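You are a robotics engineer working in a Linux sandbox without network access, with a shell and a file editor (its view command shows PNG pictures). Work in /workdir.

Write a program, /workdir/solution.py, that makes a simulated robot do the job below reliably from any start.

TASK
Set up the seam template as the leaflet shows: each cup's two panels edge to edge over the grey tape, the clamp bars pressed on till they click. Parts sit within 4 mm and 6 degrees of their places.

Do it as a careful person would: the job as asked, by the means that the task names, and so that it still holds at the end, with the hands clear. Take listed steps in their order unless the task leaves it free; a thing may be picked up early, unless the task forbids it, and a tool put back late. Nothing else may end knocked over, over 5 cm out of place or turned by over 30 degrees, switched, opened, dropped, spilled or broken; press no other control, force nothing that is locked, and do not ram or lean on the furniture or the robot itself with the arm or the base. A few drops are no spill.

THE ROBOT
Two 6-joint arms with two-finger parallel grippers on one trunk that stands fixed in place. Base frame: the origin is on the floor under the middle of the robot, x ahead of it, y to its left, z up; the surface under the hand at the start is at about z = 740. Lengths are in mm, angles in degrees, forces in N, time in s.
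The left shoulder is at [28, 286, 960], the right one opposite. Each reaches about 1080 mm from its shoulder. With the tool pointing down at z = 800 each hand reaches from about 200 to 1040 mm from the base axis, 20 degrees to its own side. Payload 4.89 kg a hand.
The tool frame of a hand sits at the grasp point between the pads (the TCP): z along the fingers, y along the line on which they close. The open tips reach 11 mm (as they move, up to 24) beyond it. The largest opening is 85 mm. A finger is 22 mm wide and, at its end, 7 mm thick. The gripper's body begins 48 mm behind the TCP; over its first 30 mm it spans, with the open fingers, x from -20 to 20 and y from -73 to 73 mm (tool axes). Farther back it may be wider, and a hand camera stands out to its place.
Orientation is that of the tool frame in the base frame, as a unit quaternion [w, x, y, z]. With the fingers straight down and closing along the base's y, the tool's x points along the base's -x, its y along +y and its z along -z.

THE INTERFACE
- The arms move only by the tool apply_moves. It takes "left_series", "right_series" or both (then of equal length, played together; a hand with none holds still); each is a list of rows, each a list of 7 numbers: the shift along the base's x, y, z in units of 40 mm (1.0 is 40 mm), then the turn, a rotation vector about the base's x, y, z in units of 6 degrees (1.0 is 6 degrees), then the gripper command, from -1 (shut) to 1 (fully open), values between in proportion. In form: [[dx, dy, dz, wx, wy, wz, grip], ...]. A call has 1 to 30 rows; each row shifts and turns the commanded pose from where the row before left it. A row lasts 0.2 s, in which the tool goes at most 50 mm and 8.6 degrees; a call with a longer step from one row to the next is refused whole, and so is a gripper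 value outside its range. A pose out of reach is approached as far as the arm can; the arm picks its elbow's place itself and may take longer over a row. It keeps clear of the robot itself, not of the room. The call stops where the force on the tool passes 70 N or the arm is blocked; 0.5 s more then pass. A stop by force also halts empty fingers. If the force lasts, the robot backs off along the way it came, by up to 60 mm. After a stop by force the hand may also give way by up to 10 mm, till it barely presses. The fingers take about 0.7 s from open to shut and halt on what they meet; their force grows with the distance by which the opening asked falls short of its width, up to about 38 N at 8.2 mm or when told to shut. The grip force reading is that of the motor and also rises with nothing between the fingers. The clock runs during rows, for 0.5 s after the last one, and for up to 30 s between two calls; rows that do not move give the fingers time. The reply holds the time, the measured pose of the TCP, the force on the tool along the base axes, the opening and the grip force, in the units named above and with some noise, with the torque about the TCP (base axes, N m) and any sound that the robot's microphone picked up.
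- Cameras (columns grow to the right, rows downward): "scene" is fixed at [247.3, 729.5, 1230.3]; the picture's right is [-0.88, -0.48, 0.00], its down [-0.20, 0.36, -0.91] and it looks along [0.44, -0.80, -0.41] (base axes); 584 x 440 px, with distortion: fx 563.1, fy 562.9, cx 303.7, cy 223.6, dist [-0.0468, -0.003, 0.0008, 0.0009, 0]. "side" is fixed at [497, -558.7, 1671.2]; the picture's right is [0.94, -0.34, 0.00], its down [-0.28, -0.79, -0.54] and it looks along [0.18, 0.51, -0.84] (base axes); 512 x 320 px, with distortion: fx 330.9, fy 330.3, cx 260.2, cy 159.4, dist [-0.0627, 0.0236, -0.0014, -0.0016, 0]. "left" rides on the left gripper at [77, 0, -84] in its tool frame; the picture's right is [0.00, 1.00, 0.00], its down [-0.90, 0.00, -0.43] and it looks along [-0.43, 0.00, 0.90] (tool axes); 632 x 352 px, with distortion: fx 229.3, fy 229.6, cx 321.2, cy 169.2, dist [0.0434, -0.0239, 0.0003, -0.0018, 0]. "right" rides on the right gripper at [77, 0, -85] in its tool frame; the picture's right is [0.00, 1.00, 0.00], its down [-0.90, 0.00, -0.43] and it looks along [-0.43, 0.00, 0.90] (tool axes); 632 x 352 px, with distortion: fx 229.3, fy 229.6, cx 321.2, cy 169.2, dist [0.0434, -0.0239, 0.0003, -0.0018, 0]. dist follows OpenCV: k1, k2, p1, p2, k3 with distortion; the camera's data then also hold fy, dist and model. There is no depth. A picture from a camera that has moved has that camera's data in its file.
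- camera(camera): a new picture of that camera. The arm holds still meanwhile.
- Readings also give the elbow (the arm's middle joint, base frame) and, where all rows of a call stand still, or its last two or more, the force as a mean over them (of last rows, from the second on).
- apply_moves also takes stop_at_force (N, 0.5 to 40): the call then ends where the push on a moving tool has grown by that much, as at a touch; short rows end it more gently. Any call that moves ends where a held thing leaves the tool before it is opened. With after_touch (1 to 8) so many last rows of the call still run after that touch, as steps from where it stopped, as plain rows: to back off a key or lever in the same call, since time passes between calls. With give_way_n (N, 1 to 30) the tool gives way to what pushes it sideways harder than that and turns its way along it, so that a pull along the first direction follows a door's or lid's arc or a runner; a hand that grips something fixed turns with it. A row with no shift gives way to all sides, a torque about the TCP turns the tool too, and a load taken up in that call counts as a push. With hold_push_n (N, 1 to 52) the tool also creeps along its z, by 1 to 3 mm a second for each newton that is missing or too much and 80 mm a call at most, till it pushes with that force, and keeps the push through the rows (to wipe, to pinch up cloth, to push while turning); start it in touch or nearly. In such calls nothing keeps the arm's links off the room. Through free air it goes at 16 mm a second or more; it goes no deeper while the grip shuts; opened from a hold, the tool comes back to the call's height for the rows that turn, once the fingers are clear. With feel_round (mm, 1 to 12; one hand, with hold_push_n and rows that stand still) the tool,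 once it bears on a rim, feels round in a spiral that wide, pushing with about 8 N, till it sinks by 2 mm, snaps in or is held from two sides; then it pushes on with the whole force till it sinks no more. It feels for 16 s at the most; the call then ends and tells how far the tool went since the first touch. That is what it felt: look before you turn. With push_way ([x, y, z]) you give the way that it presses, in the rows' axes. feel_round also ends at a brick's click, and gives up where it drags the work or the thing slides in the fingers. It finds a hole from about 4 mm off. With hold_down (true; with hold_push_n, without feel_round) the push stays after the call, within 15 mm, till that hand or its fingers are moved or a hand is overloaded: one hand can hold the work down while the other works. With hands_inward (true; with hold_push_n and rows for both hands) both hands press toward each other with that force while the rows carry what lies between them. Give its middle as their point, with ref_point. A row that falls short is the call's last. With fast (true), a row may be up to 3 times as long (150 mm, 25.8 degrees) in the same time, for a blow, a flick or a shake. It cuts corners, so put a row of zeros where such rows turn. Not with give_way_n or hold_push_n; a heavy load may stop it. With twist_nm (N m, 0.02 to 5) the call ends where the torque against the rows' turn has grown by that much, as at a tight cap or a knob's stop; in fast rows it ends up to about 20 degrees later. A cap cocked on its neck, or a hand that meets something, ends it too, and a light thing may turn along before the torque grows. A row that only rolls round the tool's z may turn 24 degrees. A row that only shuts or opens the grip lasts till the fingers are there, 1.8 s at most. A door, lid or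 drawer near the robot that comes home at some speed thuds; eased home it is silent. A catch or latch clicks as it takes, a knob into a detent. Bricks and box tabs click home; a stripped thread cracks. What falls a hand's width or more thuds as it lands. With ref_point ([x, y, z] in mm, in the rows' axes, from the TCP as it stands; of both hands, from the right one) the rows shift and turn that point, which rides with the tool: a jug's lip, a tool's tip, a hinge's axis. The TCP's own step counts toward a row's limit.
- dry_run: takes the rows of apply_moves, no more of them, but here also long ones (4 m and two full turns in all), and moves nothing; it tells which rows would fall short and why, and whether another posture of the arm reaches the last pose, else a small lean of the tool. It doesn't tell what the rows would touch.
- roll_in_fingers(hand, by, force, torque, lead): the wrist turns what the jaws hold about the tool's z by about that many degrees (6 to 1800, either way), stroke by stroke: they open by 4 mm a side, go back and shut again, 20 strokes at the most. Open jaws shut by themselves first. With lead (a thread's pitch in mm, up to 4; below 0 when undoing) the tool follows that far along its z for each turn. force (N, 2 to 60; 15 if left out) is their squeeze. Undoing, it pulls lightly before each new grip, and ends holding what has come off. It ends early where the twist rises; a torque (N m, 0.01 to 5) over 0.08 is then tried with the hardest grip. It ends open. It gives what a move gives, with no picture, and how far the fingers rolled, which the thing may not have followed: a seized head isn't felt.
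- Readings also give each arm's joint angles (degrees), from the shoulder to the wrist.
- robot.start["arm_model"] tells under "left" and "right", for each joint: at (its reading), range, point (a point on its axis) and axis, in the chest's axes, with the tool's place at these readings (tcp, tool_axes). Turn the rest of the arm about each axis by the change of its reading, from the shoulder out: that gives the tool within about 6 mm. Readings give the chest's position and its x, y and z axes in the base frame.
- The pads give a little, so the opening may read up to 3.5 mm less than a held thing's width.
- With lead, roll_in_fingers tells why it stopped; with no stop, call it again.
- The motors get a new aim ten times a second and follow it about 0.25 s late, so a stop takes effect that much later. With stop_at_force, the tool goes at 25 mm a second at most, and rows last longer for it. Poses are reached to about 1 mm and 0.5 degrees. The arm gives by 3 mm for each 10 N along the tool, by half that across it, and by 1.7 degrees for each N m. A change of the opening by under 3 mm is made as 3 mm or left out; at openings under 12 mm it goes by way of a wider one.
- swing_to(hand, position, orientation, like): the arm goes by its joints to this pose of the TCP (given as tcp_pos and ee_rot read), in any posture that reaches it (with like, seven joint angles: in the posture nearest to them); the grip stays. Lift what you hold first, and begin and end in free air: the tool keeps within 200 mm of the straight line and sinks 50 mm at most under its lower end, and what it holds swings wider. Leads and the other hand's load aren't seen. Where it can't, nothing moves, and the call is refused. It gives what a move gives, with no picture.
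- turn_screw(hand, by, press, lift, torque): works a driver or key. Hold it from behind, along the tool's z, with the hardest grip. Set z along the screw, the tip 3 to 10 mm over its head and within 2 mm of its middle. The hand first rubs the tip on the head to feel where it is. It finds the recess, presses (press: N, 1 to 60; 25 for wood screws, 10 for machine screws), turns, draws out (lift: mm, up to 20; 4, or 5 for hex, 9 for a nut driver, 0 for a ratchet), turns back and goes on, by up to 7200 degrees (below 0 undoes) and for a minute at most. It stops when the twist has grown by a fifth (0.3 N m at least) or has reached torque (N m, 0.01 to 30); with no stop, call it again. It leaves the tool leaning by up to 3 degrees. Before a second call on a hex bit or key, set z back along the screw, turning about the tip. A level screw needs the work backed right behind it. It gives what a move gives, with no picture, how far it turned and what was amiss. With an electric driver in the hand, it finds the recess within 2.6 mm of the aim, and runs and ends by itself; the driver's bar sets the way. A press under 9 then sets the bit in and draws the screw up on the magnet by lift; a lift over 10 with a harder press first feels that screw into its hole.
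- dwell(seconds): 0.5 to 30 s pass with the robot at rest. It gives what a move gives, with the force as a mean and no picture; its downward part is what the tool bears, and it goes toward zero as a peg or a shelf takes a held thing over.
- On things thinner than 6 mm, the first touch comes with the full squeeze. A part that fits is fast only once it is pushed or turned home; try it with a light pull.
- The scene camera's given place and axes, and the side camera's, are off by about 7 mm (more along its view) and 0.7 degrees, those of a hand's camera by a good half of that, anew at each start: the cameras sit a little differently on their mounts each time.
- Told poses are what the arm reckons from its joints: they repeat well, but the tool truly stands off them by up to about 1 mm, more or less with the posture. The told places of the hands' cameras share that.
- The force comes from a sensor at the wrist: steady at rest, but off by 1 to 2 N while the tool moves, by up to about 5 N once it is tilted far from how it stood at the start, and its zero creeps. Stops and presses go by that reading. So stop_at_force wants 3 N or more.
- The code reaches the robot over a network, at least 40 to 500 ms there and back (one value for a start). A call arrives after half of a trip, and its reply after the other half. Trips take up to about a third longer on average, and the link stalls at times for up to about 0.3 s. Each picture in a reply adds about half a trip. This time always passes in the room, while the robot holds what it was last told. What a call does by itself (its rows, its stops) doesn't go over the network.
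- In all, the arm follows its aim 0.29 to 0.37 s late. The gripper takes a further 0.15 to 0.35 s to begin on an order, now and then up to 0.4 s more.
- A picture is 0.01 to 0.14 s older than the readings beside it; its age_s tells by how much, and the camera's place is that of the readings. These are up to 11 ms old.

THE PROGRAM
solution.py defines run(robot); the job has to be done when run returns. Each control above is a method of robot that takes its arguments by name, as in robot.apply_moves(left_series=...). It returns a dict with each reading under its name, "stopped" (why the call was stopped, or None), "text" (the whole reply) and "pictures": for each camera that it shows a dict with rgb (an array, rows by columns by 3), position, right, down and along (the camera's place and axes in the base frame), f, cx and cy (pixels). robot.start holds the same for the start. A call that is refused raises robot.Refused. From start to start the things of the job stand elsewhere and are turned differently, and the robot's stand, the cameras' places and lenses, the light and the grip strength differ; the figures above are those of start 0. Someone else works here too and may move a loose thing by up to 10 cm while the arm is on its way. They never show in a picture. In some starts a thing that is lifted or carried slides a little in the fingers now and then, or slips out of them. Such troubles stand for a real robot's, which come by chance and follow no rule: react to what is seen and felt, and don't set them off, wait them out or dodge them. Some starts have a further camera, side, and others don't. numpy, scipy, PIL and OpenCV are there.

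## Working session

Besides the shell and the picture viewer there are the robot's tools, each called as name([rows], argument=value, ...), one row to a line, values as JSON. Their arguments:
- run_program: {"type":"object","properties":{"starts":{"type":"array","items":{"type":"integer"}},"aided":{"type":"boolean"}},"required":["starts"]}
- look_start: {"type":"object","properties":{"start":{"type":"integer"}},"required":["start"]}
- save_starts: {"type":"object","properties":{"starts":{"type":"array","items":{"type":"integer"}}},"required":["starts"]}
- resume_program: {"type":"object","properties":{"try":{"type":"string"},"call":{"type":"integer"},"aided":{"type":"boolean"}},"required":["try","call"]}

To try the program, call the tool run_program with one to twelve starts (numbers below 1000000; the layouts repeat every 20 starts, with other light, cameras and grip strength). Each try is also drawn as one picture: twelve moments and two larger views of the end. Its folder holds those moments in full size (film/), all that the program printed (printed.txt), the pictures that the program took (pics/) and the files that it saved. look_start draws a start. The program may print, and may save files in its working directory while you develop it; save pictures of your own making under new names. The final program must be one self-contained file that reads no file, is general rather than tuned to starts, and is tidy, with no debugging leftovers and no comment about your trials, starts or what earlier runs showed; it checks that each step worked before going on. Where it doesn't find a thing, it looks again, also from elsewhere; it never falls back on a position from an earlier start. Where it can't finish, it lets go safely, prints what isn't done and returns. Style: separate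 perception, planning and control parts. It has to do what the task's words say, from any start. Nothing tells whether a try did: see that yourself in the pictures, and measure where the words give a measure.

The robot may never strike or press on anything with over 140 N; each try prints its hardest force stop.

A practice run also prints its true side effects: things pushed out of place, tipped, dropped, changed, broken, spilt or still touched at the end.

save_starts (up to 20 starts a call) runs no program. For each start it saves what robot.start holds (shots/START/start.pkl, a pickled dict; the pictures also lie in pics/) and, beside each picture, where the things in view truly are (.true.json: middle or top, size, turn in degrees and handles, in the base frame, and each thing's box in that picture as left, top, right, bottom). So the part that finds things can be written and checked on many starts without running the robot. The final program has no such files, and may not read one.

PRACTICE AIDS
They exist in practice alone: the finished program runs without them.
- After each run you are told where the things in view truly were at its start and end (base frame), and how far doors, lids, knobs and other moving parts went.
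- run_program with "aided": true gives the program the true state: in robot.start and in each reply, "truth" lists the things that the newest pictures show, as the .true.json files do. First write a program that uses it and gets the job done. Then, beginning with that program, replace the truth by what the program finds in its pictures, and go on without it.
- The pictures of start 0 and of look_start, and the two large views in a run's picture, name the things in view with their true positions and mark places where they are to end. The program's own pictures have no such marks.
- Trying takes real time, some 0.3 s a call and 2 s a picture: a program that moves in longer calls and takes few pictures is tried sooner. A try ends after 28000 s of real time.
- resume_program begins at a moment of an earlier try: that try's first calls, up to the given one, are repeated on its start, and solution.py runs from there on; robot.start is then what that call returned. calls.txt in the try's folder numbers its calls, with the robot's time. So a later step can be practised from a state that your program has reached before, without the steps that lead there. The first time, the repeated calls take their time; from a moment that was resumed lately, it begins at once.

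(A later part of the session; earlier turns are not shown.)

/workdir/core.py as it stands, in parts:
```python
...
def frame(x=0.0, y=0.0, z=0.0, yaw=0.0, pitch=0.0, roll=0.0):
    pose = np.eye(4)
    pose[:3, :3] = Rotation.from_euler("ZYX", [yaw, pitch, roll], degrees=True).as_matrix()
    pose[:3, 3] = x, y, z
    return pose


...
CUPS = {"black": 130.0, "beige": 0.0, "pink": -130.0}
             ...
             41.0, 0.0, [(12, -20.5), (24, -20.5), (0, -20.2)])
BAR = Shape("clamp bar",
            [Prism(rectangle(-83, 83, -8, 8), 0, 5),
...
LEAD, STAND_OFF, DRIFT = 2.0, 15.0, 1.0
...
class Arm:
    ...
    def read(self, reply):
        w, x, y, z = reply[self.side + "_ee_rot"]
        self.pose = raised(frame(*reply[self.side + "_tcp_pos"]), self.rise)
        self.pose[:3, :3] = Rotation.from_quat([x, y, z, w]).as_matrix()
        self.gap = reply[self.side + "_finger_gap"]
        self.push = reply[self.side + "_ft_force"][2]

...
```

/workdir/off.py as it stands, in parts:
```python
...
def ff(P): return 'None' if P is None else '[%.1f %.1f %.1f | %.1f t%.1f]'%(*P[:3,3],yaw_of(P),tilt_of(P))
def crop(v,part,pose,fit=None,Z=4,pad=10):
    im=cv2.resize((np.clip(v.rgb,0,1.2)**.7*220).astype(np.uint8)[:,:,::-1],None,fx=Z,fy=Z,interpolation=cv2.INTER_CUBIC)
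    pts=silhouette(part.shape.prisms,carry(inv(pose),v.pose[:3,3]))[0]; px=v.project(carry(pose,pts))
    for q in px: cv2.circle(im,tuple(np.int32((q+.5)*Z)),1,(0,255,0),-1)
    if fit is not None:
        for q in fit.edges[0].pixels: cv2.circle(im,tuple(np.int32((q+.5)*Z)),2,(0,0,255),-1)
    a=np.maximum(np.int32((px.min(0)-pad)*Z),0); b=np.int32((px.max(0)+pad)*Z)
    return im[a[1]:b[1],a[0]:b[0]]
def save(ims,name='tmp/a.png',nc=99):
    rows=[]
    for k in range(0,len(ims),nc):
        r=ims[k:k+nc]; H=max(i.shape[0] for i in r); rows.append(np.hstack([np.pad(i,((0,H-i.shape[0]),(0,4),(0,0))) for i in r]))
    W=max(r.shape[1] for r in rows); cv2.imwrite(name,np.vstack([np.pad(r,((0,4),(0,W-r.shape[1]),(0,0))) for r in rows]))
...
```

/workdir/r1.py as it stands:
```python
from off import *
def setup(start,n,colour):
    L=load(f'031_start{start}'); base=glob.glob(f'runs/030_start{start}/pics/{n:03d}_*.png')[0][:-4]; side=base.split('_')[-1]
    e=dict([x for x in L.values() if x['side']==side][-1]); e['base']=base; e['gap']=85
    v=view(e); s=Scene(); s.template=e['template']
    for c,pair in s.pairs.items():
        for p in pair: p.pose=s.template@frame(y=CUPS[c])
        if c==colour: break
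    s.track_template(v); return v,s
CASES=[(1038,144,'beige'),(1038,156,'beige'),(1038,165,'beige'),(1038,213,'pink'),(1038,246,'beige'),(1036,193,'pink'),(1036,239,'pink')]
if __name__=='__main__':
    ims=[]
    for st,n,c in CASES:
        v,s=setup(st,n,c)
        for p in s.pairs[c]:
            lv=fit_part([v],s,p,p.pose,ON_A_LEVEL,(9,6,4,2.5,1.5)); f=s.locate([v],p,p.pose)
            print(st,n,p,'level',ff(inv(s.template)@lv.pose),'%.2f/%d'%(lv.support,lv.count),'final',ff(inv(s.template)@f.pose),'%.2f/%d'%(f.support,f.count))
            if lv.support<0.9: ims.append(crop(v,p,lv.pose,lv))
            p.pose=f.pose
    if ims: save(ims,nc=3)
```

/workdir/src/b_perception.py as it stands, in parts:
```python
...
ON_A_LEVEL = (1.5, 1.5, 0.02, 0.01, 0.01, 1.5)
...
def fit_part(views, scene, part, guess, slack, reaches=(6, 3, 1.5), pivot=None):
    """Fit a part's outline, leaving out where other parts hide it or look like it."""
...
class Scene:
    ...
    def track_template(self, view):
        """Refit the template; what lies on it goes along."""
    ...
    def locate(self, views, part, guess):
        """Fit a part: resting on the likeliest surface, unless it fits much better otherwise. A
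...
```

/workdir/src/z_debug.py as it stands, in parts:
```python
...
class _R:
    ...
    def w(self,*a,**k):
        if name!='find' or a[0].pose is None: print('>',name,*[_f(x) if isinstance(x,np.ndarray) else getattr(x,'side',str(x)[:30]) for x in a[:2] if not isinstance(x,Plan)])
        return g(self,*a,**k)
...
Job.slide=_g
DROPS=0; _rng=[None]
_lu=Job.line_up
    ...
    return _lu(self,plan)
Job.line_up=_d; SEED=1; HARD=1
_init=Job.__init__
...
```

View /workdir/tmp/a.png

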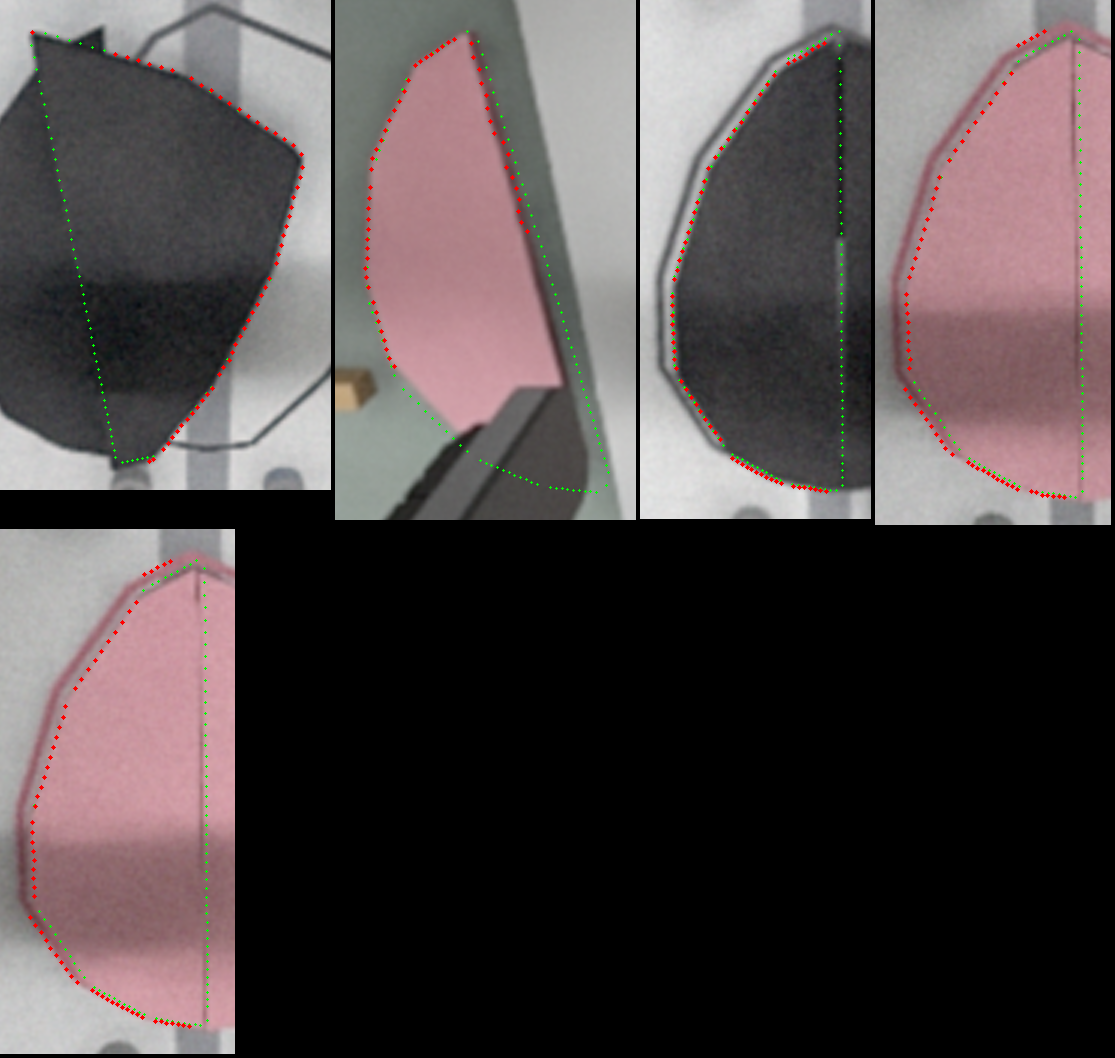

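```bash
cd /workdir && cat > r4.py <<'EOF'
from r1 import *
ims=[]
for st,n,c in [(1031,62,'black'),(1032,116,'beige'),(1034,129,'beige'),(1039,170,'pink'),(1039,136,'beige')]:
    v,s=setup(st,n,c); w,sl=s.pairs[c]; w.pose=s.template@frame(y=CUPS[c]-LEAD); sl.pose=None if n!=136 else s.template@frame(-DRIFT,CUPS[c]-STAND_OFF)
    s.track_template(v)
    for p in (w,sl):
        if p.pose is None: continue
        lv=fit_part([v],s,p,p.pose,ON_A_LEVEL,(9,6,4,2.5,1.5)); f=s.locate([v],p,p.pose); p.pose=f.pose
        print(st,n,p,'level %.2f/%d'%(lv.support,lv.count),ff(frame(y=-CUPS[c])@inv(s.template)@lv.pose),'final',ff(frame(y=-CUPS[c])@inv(s.template)@f.pose),round(f.support,2)); ims.append(crop(v,p,lv.pose,lv,Z=3))
print(LEAD,DRIFT,STAND_OFF); save(ims,nc=3)
EOF
python r4.py
```

```text
1031 62 black wide panel level 0.99/114 [2.8 -2.1 -0.0 | 0.2 t0.0] final [2.8 -2.1 -0.0 | 0.2 t0.0] 0.99
1032 116 beige wide panel level 0.91/112 [0.5 -2.7 -0.0 | -0.5 t0.0] final [0.5 -2.7 -0.0 | -0.5 t0.0] 0.91
1034 129 beige wide panel level 1.00/112 [3.0 -2.1 -0.0 | -0.3 t0.0] final [3.0 -2.1 -0.0 | -0.3 t0.0] 1.0
1039 170 pink wide panel level 1.00/112 [0.1 -2.1 -0.0 | 0.0 t0.0] final [0.1 -2.1 -0.0 | 0.0 t0.0] 1.0
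1039 136 beige wide panel level 1.00/112 [0.1 -2.1 -0.0 | 0.0 t0.0] final [0.1 -2.1 -0.0 | 0.0 t0.0] 1.0
1039 136 beige slim panel level 1.00/113 [-1.2 -14.6 -0.0 | 0.7 t0.0] final [-1.2 -14.6 -0.0 | 0.7 t0.0] 1.0
2.0 1.0 15.0
```

View /workdir/tmp/a.png

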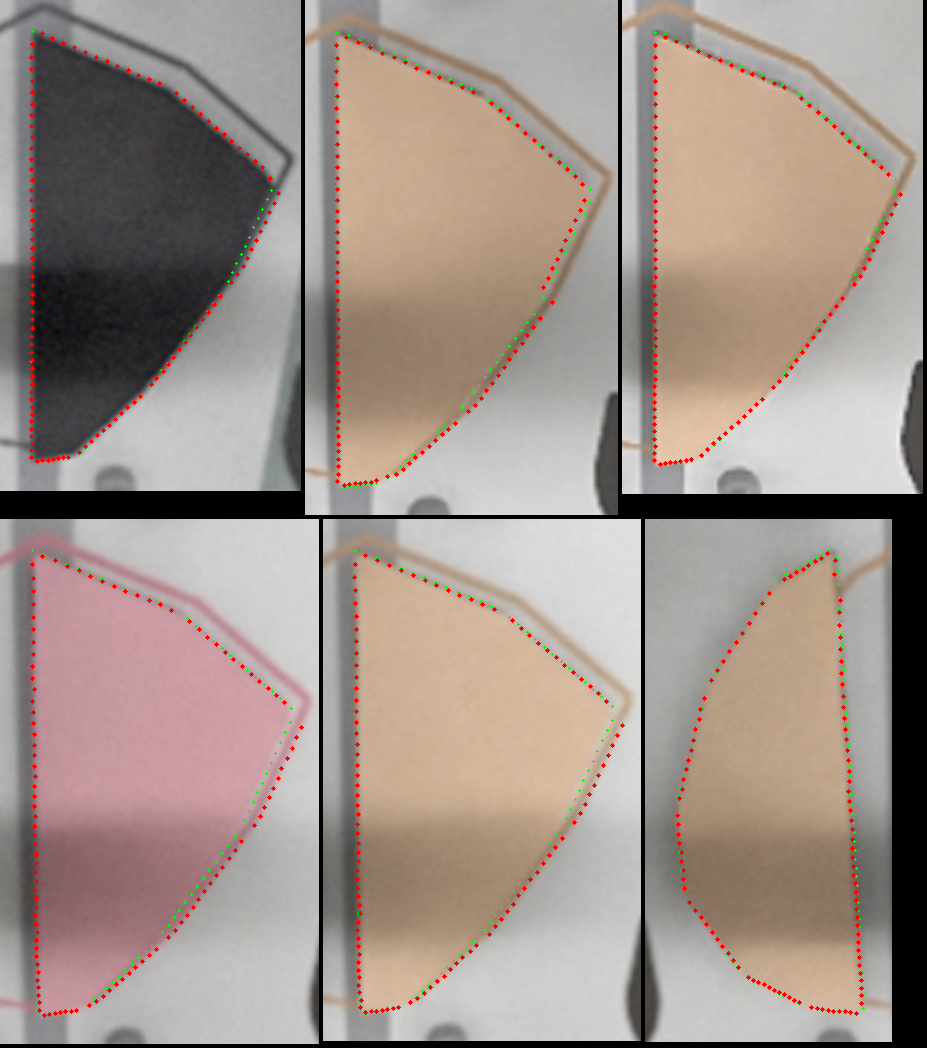

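```bash
cd /workdir && sed -n 415,452p runs/028_start80/trace.txt | sed 's/clamp bar/bar/; s/ panel//' | cut -c1-190
```

```text
> fetch bar [0.0 152.0 5.0 | 0.0 t0.0]
> examine bar
  #238 567s r n10 g- [784.2, -45.0, 901.3] F [-0.2, 0.8, -0.7] gap 85.1   
  #239 571s r n14 g- [520.0, -419.5, 960.4] F [-0.8, 0.3, -0.2] gap 85.1   
  #240 575s l n16 g- [540.6, 103.5, 817.9] F [0.4, -0.3, -0.2] gap 27.6   
  #241 picture left
    update 0.1s template [785.7 -44.3 756.0 | -0.1 t0.0]
    locate bar 1 [542.0 103.0 740.0 | 85.9 t0.0] on T [-243.8 147.0 -16.0 | 86.0 t0.0] sup 1.00/62 err [1.  1.  0.5] yaw -0.1 tilt 0
  #242 578s l n4 g- [541.9, 103.5, 808.8] F [0.2, -0.5, -0.3] gap 27.6   
  #243 581s l n8 g6.0 [542.2, 102.8, 778.1] F [-0.1, 0.2, 0.0] gap 27.6   
  #244 583s l n6 g3.5 [542.5, 102.7, 772.9] F [0.3, 0.0, -0.3] gap 27.6   
  #245 585s l n3 g- [542.5, 102.6, 773.0] F [0.2, 0.0, -0.1] gap 12.0   
  #246 588s l n10 g6.0 [542.3, 102.5, 815.6] F [0.3, -0.3, -1.0] gap 12.0   
  #247 592s l n16 g- [785.2, 107.4, 815.5] F [0.3, 0.4, -0.3] gap 12.0   
  #248 picture left
    held bar ('change [-0.9 -0.2  0. ] [-0.  -0.6  0.1]', 'err [-0.2  0.1 -0.1] yaw -0.0 tilt 1')
    update 0.1s template [785.4 -45.1 756.0 | 0.0 t0.0]
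  #249 595s l n4 g- [786.0, 106.6, 815.2] F [0.5, -0.1, -0.6] gap 12.0   
> thread (0, 0) [786.2 107.1 794.2 | 180.0 t179.4]
  #250 597s l n4 g6.0 [786.5, 107.7, 804.4] F [-0.1, -0.4, -0.2] gap 12.0   
  #251 598s l n2 g- [785.6, 107.3, 805.5] F [0.1, -0.2, -0.4] gap 12.0   
  #252 600s l n2 g- [787.0, 106.8, 804.5] F [0.1, -0.4, -0.9] gap 12.0   
  #253 602s l n16 g6.0 [786.5, 106.8, 801.6] F [-2.2, -0.4, -1.3] gap 12.0  TOUCH 
  #254 620s l n2 g- [780.8, 107.5, 795.0] F [-9.2, 3.8, 11.0] gap 12.0   ['FEEL the left tool went since the first touch: [-5.5, 0.4, -0.2]']
  #255 623s l n13 g22.0 [780.5, 107.7, 794.2] F [-5.9, 1.1, 3.0] gap 12.0 snap TOUCH 
  #256 626s l n3 g- [780.5, 107.7, 794.1] F [-0.5, 0.0, -0.2] gap 21.7   
> clamp black [0.0 108.0 5.0 | 0.0 t0.0]
> fetch bar [0.0 108.0 5.0 | 0.0 t0.0]
> examine bar
  #257 628s l n5 g- [782.6, 106.4, 809.4] F [-0.2, 0.0, -0.2] gap 21.7   
  #258 632s l n16 g- [618.5, 61.4, 826.5] F [0.4, 0.0, -0.5] gap 27.6   
  #259 picture left
    update 0.1s template [783.1 -43.4 756.0 | 0.8 t0.0]
      * 0 black wide [784.3 83.7 756.0 | 0.6 t0.0] -> [780.4 85.4 756.0 | 1.3 t0.0] err [-0.3 -0.1  0.5] yaw 0.3 tilt 0
      * 1 black slim [784.8 85.3 756.0 | -1.0 t0.0] -> [780.8 86.9 756.0 | -0.3 t0.0] err [-0.3  1.4  0.5] yaw -1.3 tilt 0
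      * 2 beige wide [786.1 -46.3 756.0 | 0.5 t0.0] -> [783.8 -44.6 756.0 | 1.2 t0.0] err [ 0.2 -0.1  0.5] yaw 0.2 tilt 0
      * 3 beige slim [784.8 -44.5 756.0 | -0.7 t0.0] -> [782.5 -42.8 756.0 | 0.0 t0.0] err [-0.5  1.7  0.5] yaw -1.0 tilt 0
      * 10 bar [785.3 106.9 761.0 | 0.0 t0.0] -> [781.0 108.6 761.0 | 0.8 t0.0] err [ 1.   0.6 -0.5] yaw -0.2 tilt 0
```

```bash
cd /workdir && cat > thr.py <<'EOF'
import glob,re,numpy as np
rows=[];tot=0
for f in sorted(glob.glob('runs/0*/trace.txt')):
    if int(f[5:8])<int(__import__('sys').argv[1]): continue
    L=open(f).read().splitlines()
    for i,l in enumerate(L):
        m=re.match(r'> thread (\(.*\)) \[(\S+) (\S+) (\S+) ',l)
        if not m: continue
        tot+=1; tgt=np.array([float(m[k]) for k in(2,3,4)]); seq=[]
        for x in L[i+1:i+9]:
            q=re.match(r'  #(\d+) \S+ . n(\d+) g(\S+) (\[.*?\]) F (\[.*?\]) gap \S+ (.*)',x)
            if not q or q[3] in('22.0',): break
            seq.append((q[3],np.round(np.array(eval(q[4]))-tgt,1).tolist(),eval(q[5]),q[6].strip()))
        k=[j for j,s in enumerate(seq) if 'FEEL' in s[3]]
        if k: j=k[0]; print(f[5:-10],m[1],'stop',seq[j-1][1],'F',seq[j-1][2],'-> ',seq[j][1],seq[j][2],seq[j][3][:6])
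        else:
            g=[s for s in seq if s[0]=='6.0']
            if g: rows.append((g[-1][1][2],g[-1][2][2]))
print(tot,len(rows)); print(np.percentile(rows,[0,1,5,50,95,99,100],axis=0).round(1).T)
EOF
python thr.py 10
```

```text
011_start10 (0, 0) stop [-0.3, 0.3, 6.9] F [-0.5, 0.4, 0.7] ->  [-1.1, 0.2, 1.4] [-0.2, -0.2, 1.2] stoppe
011_start11 (0, 0) stop [0.0, -0.4, 7.3] F [-0.6, -0.1, 0.5] ->  [-1.8, 0.3, 1.6] [0.1, 0.2, 1.0] stoppe
011_start11 (0, 0) stop [-0.3, -0.3, 7.9] F [-0.5, 0.5, 1.6] ->  [-1.3, 0.8, 1.5] [-0.1, 0.1, 1.7] stoppe
011_start11 (0, 0) stop [-0.3, -0.6, 7.6] F [-0.7, 0.7, 1.4] ->  [-1.0, 0.7, 2.0] [-0.1, 0.4, 1.5] stoppe
011_start2 (0, 0) stop [0.3, -0.4, 3.6] F [0.4, 0.6, 1.4] ->  [-1.0, 0.0, 3.4] [0.9, 0.7, 1.6] stoppe
011_start2 (0, 0) stop [0.0, 0.0, 7.4] F [1.1, -0.7, 0.3] ->  [0.1, -0.5, 1.1] [0.8, -0.1, 1.8] stoppe
011_start3 (0, 0) stop [0.6, 0.4, 8.3] F [0.3, 0.6, 0.2] ->  [-0.9, -0.1, 1.2] [1.7, 1.3, 0.3] stoppe
011_start3 (0, 0) stop [0.1, -0.1, 7.9] F [0.2, -0.3, 1.2] ->  [-0.2, -0.6, 1.6] [-0.1, 0.2, 1.9] stoppe
011_start4 (0, 0) stop [-0.4, -0.2, 7.0] F [-0.1, -0.5, -0.5] ->  [-0.5, -1.5, 1.5] [1.2, 1.2, 1.1] stoppe
011_start5 (0, 0) stop [0.1, 0.2, 7.9] F [-0.1, -0.5, 0.3] ->  [-0.9, -0.9, 2.1] [-0.4, -0.5, 0.9] stoppe
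011_start5 (0, 0) stop [-0.3, -0.3, 7.5] F [-0.5, 0.6, 0.3] ->  [-1.4, -0.7, 1.6] [1.0, 1.1, 0.1] stoppe
011_start6 (0, 0) stop [0.0, 0.4, 7.5] F [-0.5, 1.2, 0.7] ->  [-0.8, -0.4, 1.3] [1.1, 1.2, 1.3] stoppe
011_start7 (0, 0) stop [0.4, 0.0, 7.5] F [-0.2, 0.1, 0.3] ->  [0.2, -0.3, 1.1] [-0.1, 0.1, 2.1] stoppe
011_start8 (0, 0) stop [0.0, 0.3, 7.6] F [-0.3, -0.2, -0.6] ->  [-1.2, -0.2, 1.4] [1.2, -0.5, 0.9] stoppe
011_start9 (0, 0) stop [0.1, 0.3, 7.2] F [-0.1, -0.2, 0.2] ->  [-0.8, -0.2, 1.5] [1.3, -0.7, 1.1] stoppe
011_start9 (0, 0) stop [0.0, 0.4, 7.5] F [-0.4, -0.5, -0.2] ->  [-1.0, -0.6, 1.4] [0.2, 0.4, 0.5] stoppe
012_start14 (0, 0) stop [0.3, -0.1, 9.6] F [1.9, 0.8, 0.8] ->  [0.8, 0.6, 3.5] [0.0, -1.2, 2.9] stoppe
012_start15 (0, 0) stop [-0.2, -0.3, 6.9] F [0.8, -0.1, -0.1] ->  [-1.8, 0.4, 1.0] [1.0, -0.4, 1.4] stoppe
012_start16 (0, 0) stop [0.6, 0.0, 7.1] F [0.8, 0.3, -0.4] ->  [-0.5, -0.4, 1.7] [1.4, 1.5, 0.9] stoppe
012_start17 (0, 0) stop [0.3, -0.1, 7.9] F [-0.5, 0.0, 0.4] ->  [0.3, 0.0, 1.6] [-0.4, -0.1, 1.0] stoppe
012_start17 (0, 0) stop [0.1, 0.2, 7.2] F [-0.2, -0.3, -0.5] ->  [-1.0, -0.6, 1.5] [0.1, 0.1, 0.4] stoppe
012_start18 (0, 0) stop [0.0, -0.2, 7.2] F [-0.7, -0.5, -0.1] ->  [-0.9, -1.1, 1.3] [0.1, 0.6, 1.2] stoppe
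012_start19 (0, 0) stop [0.5, -0.2, 8.0] F [-0.2, 0.3, -0.4] ->  [-0.2, -0.1, 1.3] [-0.4, 0.2, 0.2] stoppe
012_start20 (0, 0) stop [0.3, -0.1, 6.8] F [-0.1, -0.8, -0.1] ->  [-0.6, -0.5, 1.2] [0.4, 0.2, 0.1] stoppe
012_start20 (0, 0) stop [0.2, 0.0, 7.0] F [-0.2, -0.4, 0.0] ->  [-1.2, -0.4, 1.3] [1.7, 0.9, 0.4] stoppe
012_start23 (0, 0) stop [0.2, -0.1, 7.2] F [-0.8, -0.3, 0.0] ->  [-0.9, -0.7, 1.2] [1.0, 1.2, 0.2] stoppe
012_start31 (0, 0) stop [0.3, -0.5, 8.0] F [0.4, 0.5, 0.4] ->  [-1.6, 0.9, 1.8] [0.6, 0.3, 2.1] stoppe
014_start41 (0, 0) stop [0.5, 0.4, 8.1] F [-0.2, 0.0, -1.8] ->  [-0.4, 0.3, 1.2] [-0.5, 1.1, 0.2] stoppe
014_start43 (0, 0) stop [0.4, -0.3, 7.4] F [-0.8, -0.3, 0.0] ->  [-1.0, -1.2, 1.3] [0.0, 0.6, 1.9] stoppe
014_start48 (0, 0) stop [0.1, -0.5, 7.6] F [-0.1, 0.4, 1.0] ->  [-0.6, 0.0, 0.4] [-0.8, 0.9, 2.0] stoppe
014_start48 (0, 0) stop [0.3, 0.4, 7.2] F [-1.2, 0.1, 0.4] ->  [-1.1, -1.1, 1.2] [-0.5, 1.3, 0.4] stoppe
018_start47 (0, 0) stop [0.6, 0.4, 7.6] F [-0.1, -0.4, 0.3] ->  [-0.7, -0.2, 1.5] [1.6, -0.1, 0.8] stoppe
019_start40 (0, 0) stop [0.0, -0.2, 7.6] F [-0.3, 0.4, 0.4] ->  [-0.2, 0.4, 1.0] [-0.1, 0.6, 0.7] stoppe
019_start46 (0, 0) stop [0.5, -0.4, 7.3] F [0.3, -0.2, -0.6] ->  [-0.5, -1.0, 1.0] [1.5, 0.0, 0.5] stoppe
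019_start47 (0, 0) stop [0.0, -0.2, 7.4] F [0.2, -0.5, 1.0] ->  [-1.1, -0.5, 1.4] [1.4, 0.6, 1.8] stoppe
019_start48 (0, 0) stop [0.0, 0.0, 7.1] F [0.4, 0.0, 1.5] ->  [0.3, 0.0, 0.7] [-0.3, 0.0, 1.7] stoppe
019_start49 (0, 0) stop [0.1, 0.2, 6.9] F [0.2, 0.1, 0.3] ->  [-0.8, -1.4, 1.6] [0.7, 1.9, 0.9] stoppe
019_start50 (0, 0) stop [0.0, -0.3, 7.5] F [-0.8, -0.6, -0.2] ->  [-1.5, 0.7, 1.6] [1.3, -0.5, 0.9] stoppe
020_start53 (0, 0) stop [0.0, -0.1, 7.2] F [-0.2, 0.7, 0.0] ->  [-1.2, -0.5, 1.2] [0.2, 1.0, 0.2] stoppe
020_start54 (0, 0) stop [-0.2, 0.2, 7.4] F [0.4, 0.8, 0.8] ->  [-1.2, -0.1, 1.9] [0.8, 1.1, 1.5] stoppe
020_start54 (0, 0) stop [-0.2, -0.3, 8.1] F [-0.5, 0.8, 1.3] ->  [-1.2, 0.0, 1.7] [0.9, 0.4, 1.5] stoppe
020_start54 (0, 0) stop [-0.1, 0.1, 8.2] F [-0.5, 0.4, 1.2] ->  [-1.4, 0.5, 1.0] [-0.3, 0.5, 2.8] stoppe
020_start56 (0, 0) stop [-0.1, -0.1, 7.7] F [-0.5, 0.0, 1.7] ->  [-1.0, -0.7, 2.0] [0.8, 0.6, 2.2] stoppe
020_start57 (0, 0) stop [0.3, 0.5, 8.1] F [0.5, 2.1, 0.1] ->  [-0.8, 0.0, 1.4] [0.5, 2.2, 0.6] stoppe
020_start58 (0, 0) stop [0.0, 0.2, 5.8] F [0.5, 0.7, 0.3] ->  [-0.6, 1.4, 1.4] [0.6, 0.1, 1.0] stoppe
020_start58 (0, 0) stop [0.2, -0.1, 7.3] F [0.4, -0.5, 0.2] ->  [-0.5, -1.4, 1.4] [0.6, 0.8, 0.4] stoppe
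020_start59 (0, 0) stop [-0.1, 0.1, 6.4] F [1.0, 0.9, 0.1] ->  [-0.9, -0.6, 0.6] [2.4, 1.6, 0.5] stoppe
022_start60 (0, 0) stop [-0.4, 0.5, 7.3] F [0.1, -0.4, 0.5] ->  [-2.5, -0.4, 1.1] [-2.4, 0.1, 0.5] stoppe
022_start60 (0, 0) stop [0.5, 0.1, 8.7] F [-0.5, -0.2, 0.4] ->  [-0.6, -0.8, 2.5] [1.3, 0.6, 0.5] stoppe
022_start62 (0, 0) stop [0.5, 0.2, 8.6] F [-1.7, -0.7, 0.2] ->  [0.0, -0.5, 1.2] [-0.3, -0.7, 0.8] stoppe
022_start62 (0, 0) stop [0.1, 0.2, 6.9] F [-0.6, -0.5, -1.2] ->  [-0.8, -0.7, 1.5] [0.6, 0.7, 0.2] stoppe
022_start63 (0, 0) stop [-0.2, 0.2, 6.8] F [-0.8, -0.5, 0.6] ->  [-1.1, -0.3, 1.1] [0.8, 0.6, 1.9] stoppe
022_start63 (0, 0) stop [0.0, 0.0, 8.2] F [-1.1, -0.6, -0.1] ->  [-1.5, 1.2, -0.2] [0.6, -2.1, 1.5] stoppe
022_start63 (0, 0) stop [0.1, -0.1, 7.7] F [-0.4, -0.5, 1.3] ->  [-0.8, -1.5, 1.6] [0.3, 1.3, 0.9] stoppe
022_start63 (0, 0) stop [0.3, 0.5, 7.4] F [0.3, -0.1, 0.0] ->  [-1.1, -0.7, 1.4] [1.3, 0.2, 1.0] stoppe
022_start64 (0, 0) stop [0.0, 0.3, 7.8] F [-0.6, 0.4, 0.4] ->  [-0.8, -0.2, 1.6] [0.4, 1.3, 1.4] stoppe
022_start65 (0, 0) stop [0.5, -0.1, 6.7] F [-0.4, 0.5, 0.3] ->  [-0.3, 0.0, 0.6] [0.3, 0.4, 1.2] stoppe
022_start65 (0, 0) stop [-0.2, -0.1, 7.2] F [-0.7, 0.3, -0.1] ->  [-0.3, -0.1, 1.0] [-1.2, 0.5, 1.0] stoppe
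022_start67 (0, 0) stop [0.2, 0.4, 6.5] F [0.2, 0.9, -0.4] ->  [-0.8, -0.5, 0.6] [1.2, 1.1, 0.5] stoppe
026_start1011 (0, 0) stop [0.2, -0.3, 7.5] F [-0.3, 0.4, -0.3] ->  [-0.8, -1.0, 1.6] [0.8, 0.6, 0.3] stoppe
026_start1012 (0, 0) stop [0.3, 0.2, 7.1] F [-0.6, 0.0, -0.1] ->  [-0.6, -1.2, 0.9] [1.3, 1.2, 0.9] stoppe
026_start1014 (0, 0) stop [0.6, 0.6, 7.2] F [-0.3, 0.8, 0.7] ->  [0.2, 0.3, 1.1] [-0.8, 0.6, 2.0] stoppe
026_start1016 (0, 0) stop [0.2, -0.2, 7.7] F [0.1, 0.6, 0.2] ->  [-0.1, -1.3, 1.9] [-0.1, 1.5, 1.0] stoppe
027_start71 (0, 0) stop [0.3, 0.5, 7.6] F [-0.2, -0.5, 0.8] ->  [-0.6, -1.1, 1.6] [1.4, 1.5, 0.3] stoppe
027_start75 (0, 0) stop [-0.3, 0.0, 7.8] F [-1.4, -0.7, 0.8] ->  [-1.2, 0.0, 1.9] [0.8, -0.4, 1.0] stoppe
027_start75 (0, 0) stop [0.0, -0.1, 7.6] F [-0.6, 0.3, 0.7] ->  [-0.9, -1.0, 1.3] [0.7, 1.6, 0.3] stoppe
027_start77 (0, 0) stop [0.3, -0.1, 7.1] F [0.1, -0.1, -1.2] ->  [-1.0, -0.8, 1.4] [0.2, -0.5, -1.0] stoppe
028_start71 (0, 0) stop [0.1, 0.1, 7.4] F [-2.2, 0.1, 1.8] ->  [-0.1, 0.2, 1.2] [-1.0, 0.1, 1.8] stoppe
028_start71 (0, 0) stop [0.1, -0.1, 7.2] F [-0.4, 0.7, 0.8] ->  [-1.0, 0.3, 1.1] [0.5, 0.1, 0.8] stoppe
028_start78 (0, 0) stop [0.0, 0.0, 7.3] F [-1.0, -0.4, 1.3] ->  [-2.5, 0.3, 0.2] [0.5, -0.3, 1.2] stoppe
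028_start78 (0, 0) stop [-0.1, 0.2, 6.8] F [-0.3, 0.3, -0.4] ->  [-1.2, -0.3, 1.2] [0.9, 0.5, 0.4] stoppe
028_start78 (0, 0) stop [0.7, 0.1, 7.8] F [-0.8, 0.6, 0.2] ->  [0.1, -0.3, 0.9] [-0.6, 0.6, 0.9] stoppe
028_start79 (0, 0) stop [-0.1, -0.2, 8.4] F [-1.0, -1.2, 2.1] ->  [-1.2, -1.2, 7.8] [-0.7, -1.1, 1.2] stoppe
028_start79 (0, 0) stop [0.1, -0.4, 8.5] F [-0.5, -0.6, -0.3] ->  [-2.2, -0.2, 7.3] [-0.5, -1.8, 1.6] stoppe
028_start80 (0, 0) stop [0.3, -0.3, 7.4] F [-2.2, -0.4, -1.3] ->  [-5.4, 0.4, 0.8] [-9.2, 3.8, 11.0] ['FEEL
028_start83 (0, 0) stop [-0.3, 0.4, 5.9] F [-0.8, 0.1, 1.4] ->  [-0.1, 0.4, -0.5] [-0.8, 0.3, -0.1] stoppe
031_start1031 (0, 0) stop [0.3, -0.3, 7.5] F [0.0, -1.3, 2.1] ->  [-1.0, -0.7, 1.2] [1.2, -0.2, 1.8] stoppe
031_start1032 (0, 0) stop [-0.1, 0.0, 7.4] F [0.3, 0.3, 0.1] ->  [-1.0, -1.3, 1.6] [1.2, 1.1, 1.2] stoppe
031_start1034 (0, 0) stop [-0.5, 0.0, 6.9] F [-1.3, -1.0, 0.5] ->  [-1.6, -0.3, 1.1] [1.4, 0.1, 1.5] stoppe
031_start1036 (0, 0) stop [0.0, -0.2, 6.4] F [0.3, 0.9, -0.9] ->  [-1.2, -0.3, 1.0] [1.4, 1.2, 0.5] stoppe
031_start1036 (0, 0) stop [-0.4, 0.0, 6.8] F [-0.2, 0.3, -0.1] ->  [-1.1, 0.0, 1.1] [0.1, 0.3, 1.1] stoppe
031_start1036 (0, 0) stop [-0.6, -0.2, 7.0] F [-0.4, 0.0, 0.6] ->  [-0.8, 0.0, 0.6] [-1.0, 0.1, 1.8] stoppe
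031_start1038 (0, 0) stop [0.3, -0.2, 6.5] F [-0.8, 0.0, 0.4] ->  [-0.8, -0.3, 0.5] [-0.4, 0.3, 1.2] stoppe
031_start1039 (0, 0) stop [0.5, 0.3, 7.9] F [0.5, 0.8, 0.3] ->  [0.0, 0.1, 1.4] [0.0, 0.9, 2.1] stoppe
481 397
[[-2.1  0.2  0.6  1.4  2.9  6.9 17. ]
 [-0.9 -0.3  0.2  1.3  2.3  2.7  3.5]]
```

```bash
cd /workdir && sed -i 's/^DROPS=0;/DROPS=6;/; s/SEED=1; HARD=1/SEED=2; HARD=1/' src/z_debug.py && ./build.sh && diff final_v2.py core.py
```

```text
1922 core.py
291a292,294
> # Edges that are nearer to each other than so many pixels show as one.
> BLUR = 1.3
> 
667c670
< def give_of_edges(view, scene, part, pixels):
---
> def band_round(view, scene, part, pixels):
669,670c672,674
<     beside the plate, so that an edge that shows in such a band may truly lie as far in as the
<     band reaches. Give that distance in pixels, else 0."""
---
>     beside the plate: an edge anywhere in such a band shows at the band's outer border. Give how
>     many pixels the band reaches inward and outward from each pixel (0 outside the bands)."""
>     inward, outward = np.zeros((2, len(pixels)))
672c676
<         return np.zeros(len(pixels))
---
>         return inward, outward
679d682
<     give = np.zeros(len(pixels))
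681,683c684,688
<         beyond, half_band = beyond * scale, half_width * scale + 1.3
<         give = np.where(np.abs(beyond) < half_band, beyond + half_band, give)
<     return give
---
>         beyond, half_width = beyond * scale, half_width * scale
>         within = np.abs(beyond) < half_width + BLUR
>         inward = np.where(within, half_width + BLUR + beyond, inward)
>         outward = np.where(within, np.maximum(half_width - beyond, 0), outward)
>     return inward, outward
702c707,709
<         values, offsets = profiles(view, images[view], pixels, normals, reach)
---
>         spread = band_round(view, scene, part, pixels)[1][:, None] / 2
>         pixels, reach = pixels + normals * spread, reach + spread
>         values, offsets = profiles(view, images[view], pixels, normals, reach.max())
708c715
<         give = give_of_edges(view, scene, part, pixels)
---
>         give = band_round(view, scene, part, pixels)[0]
```

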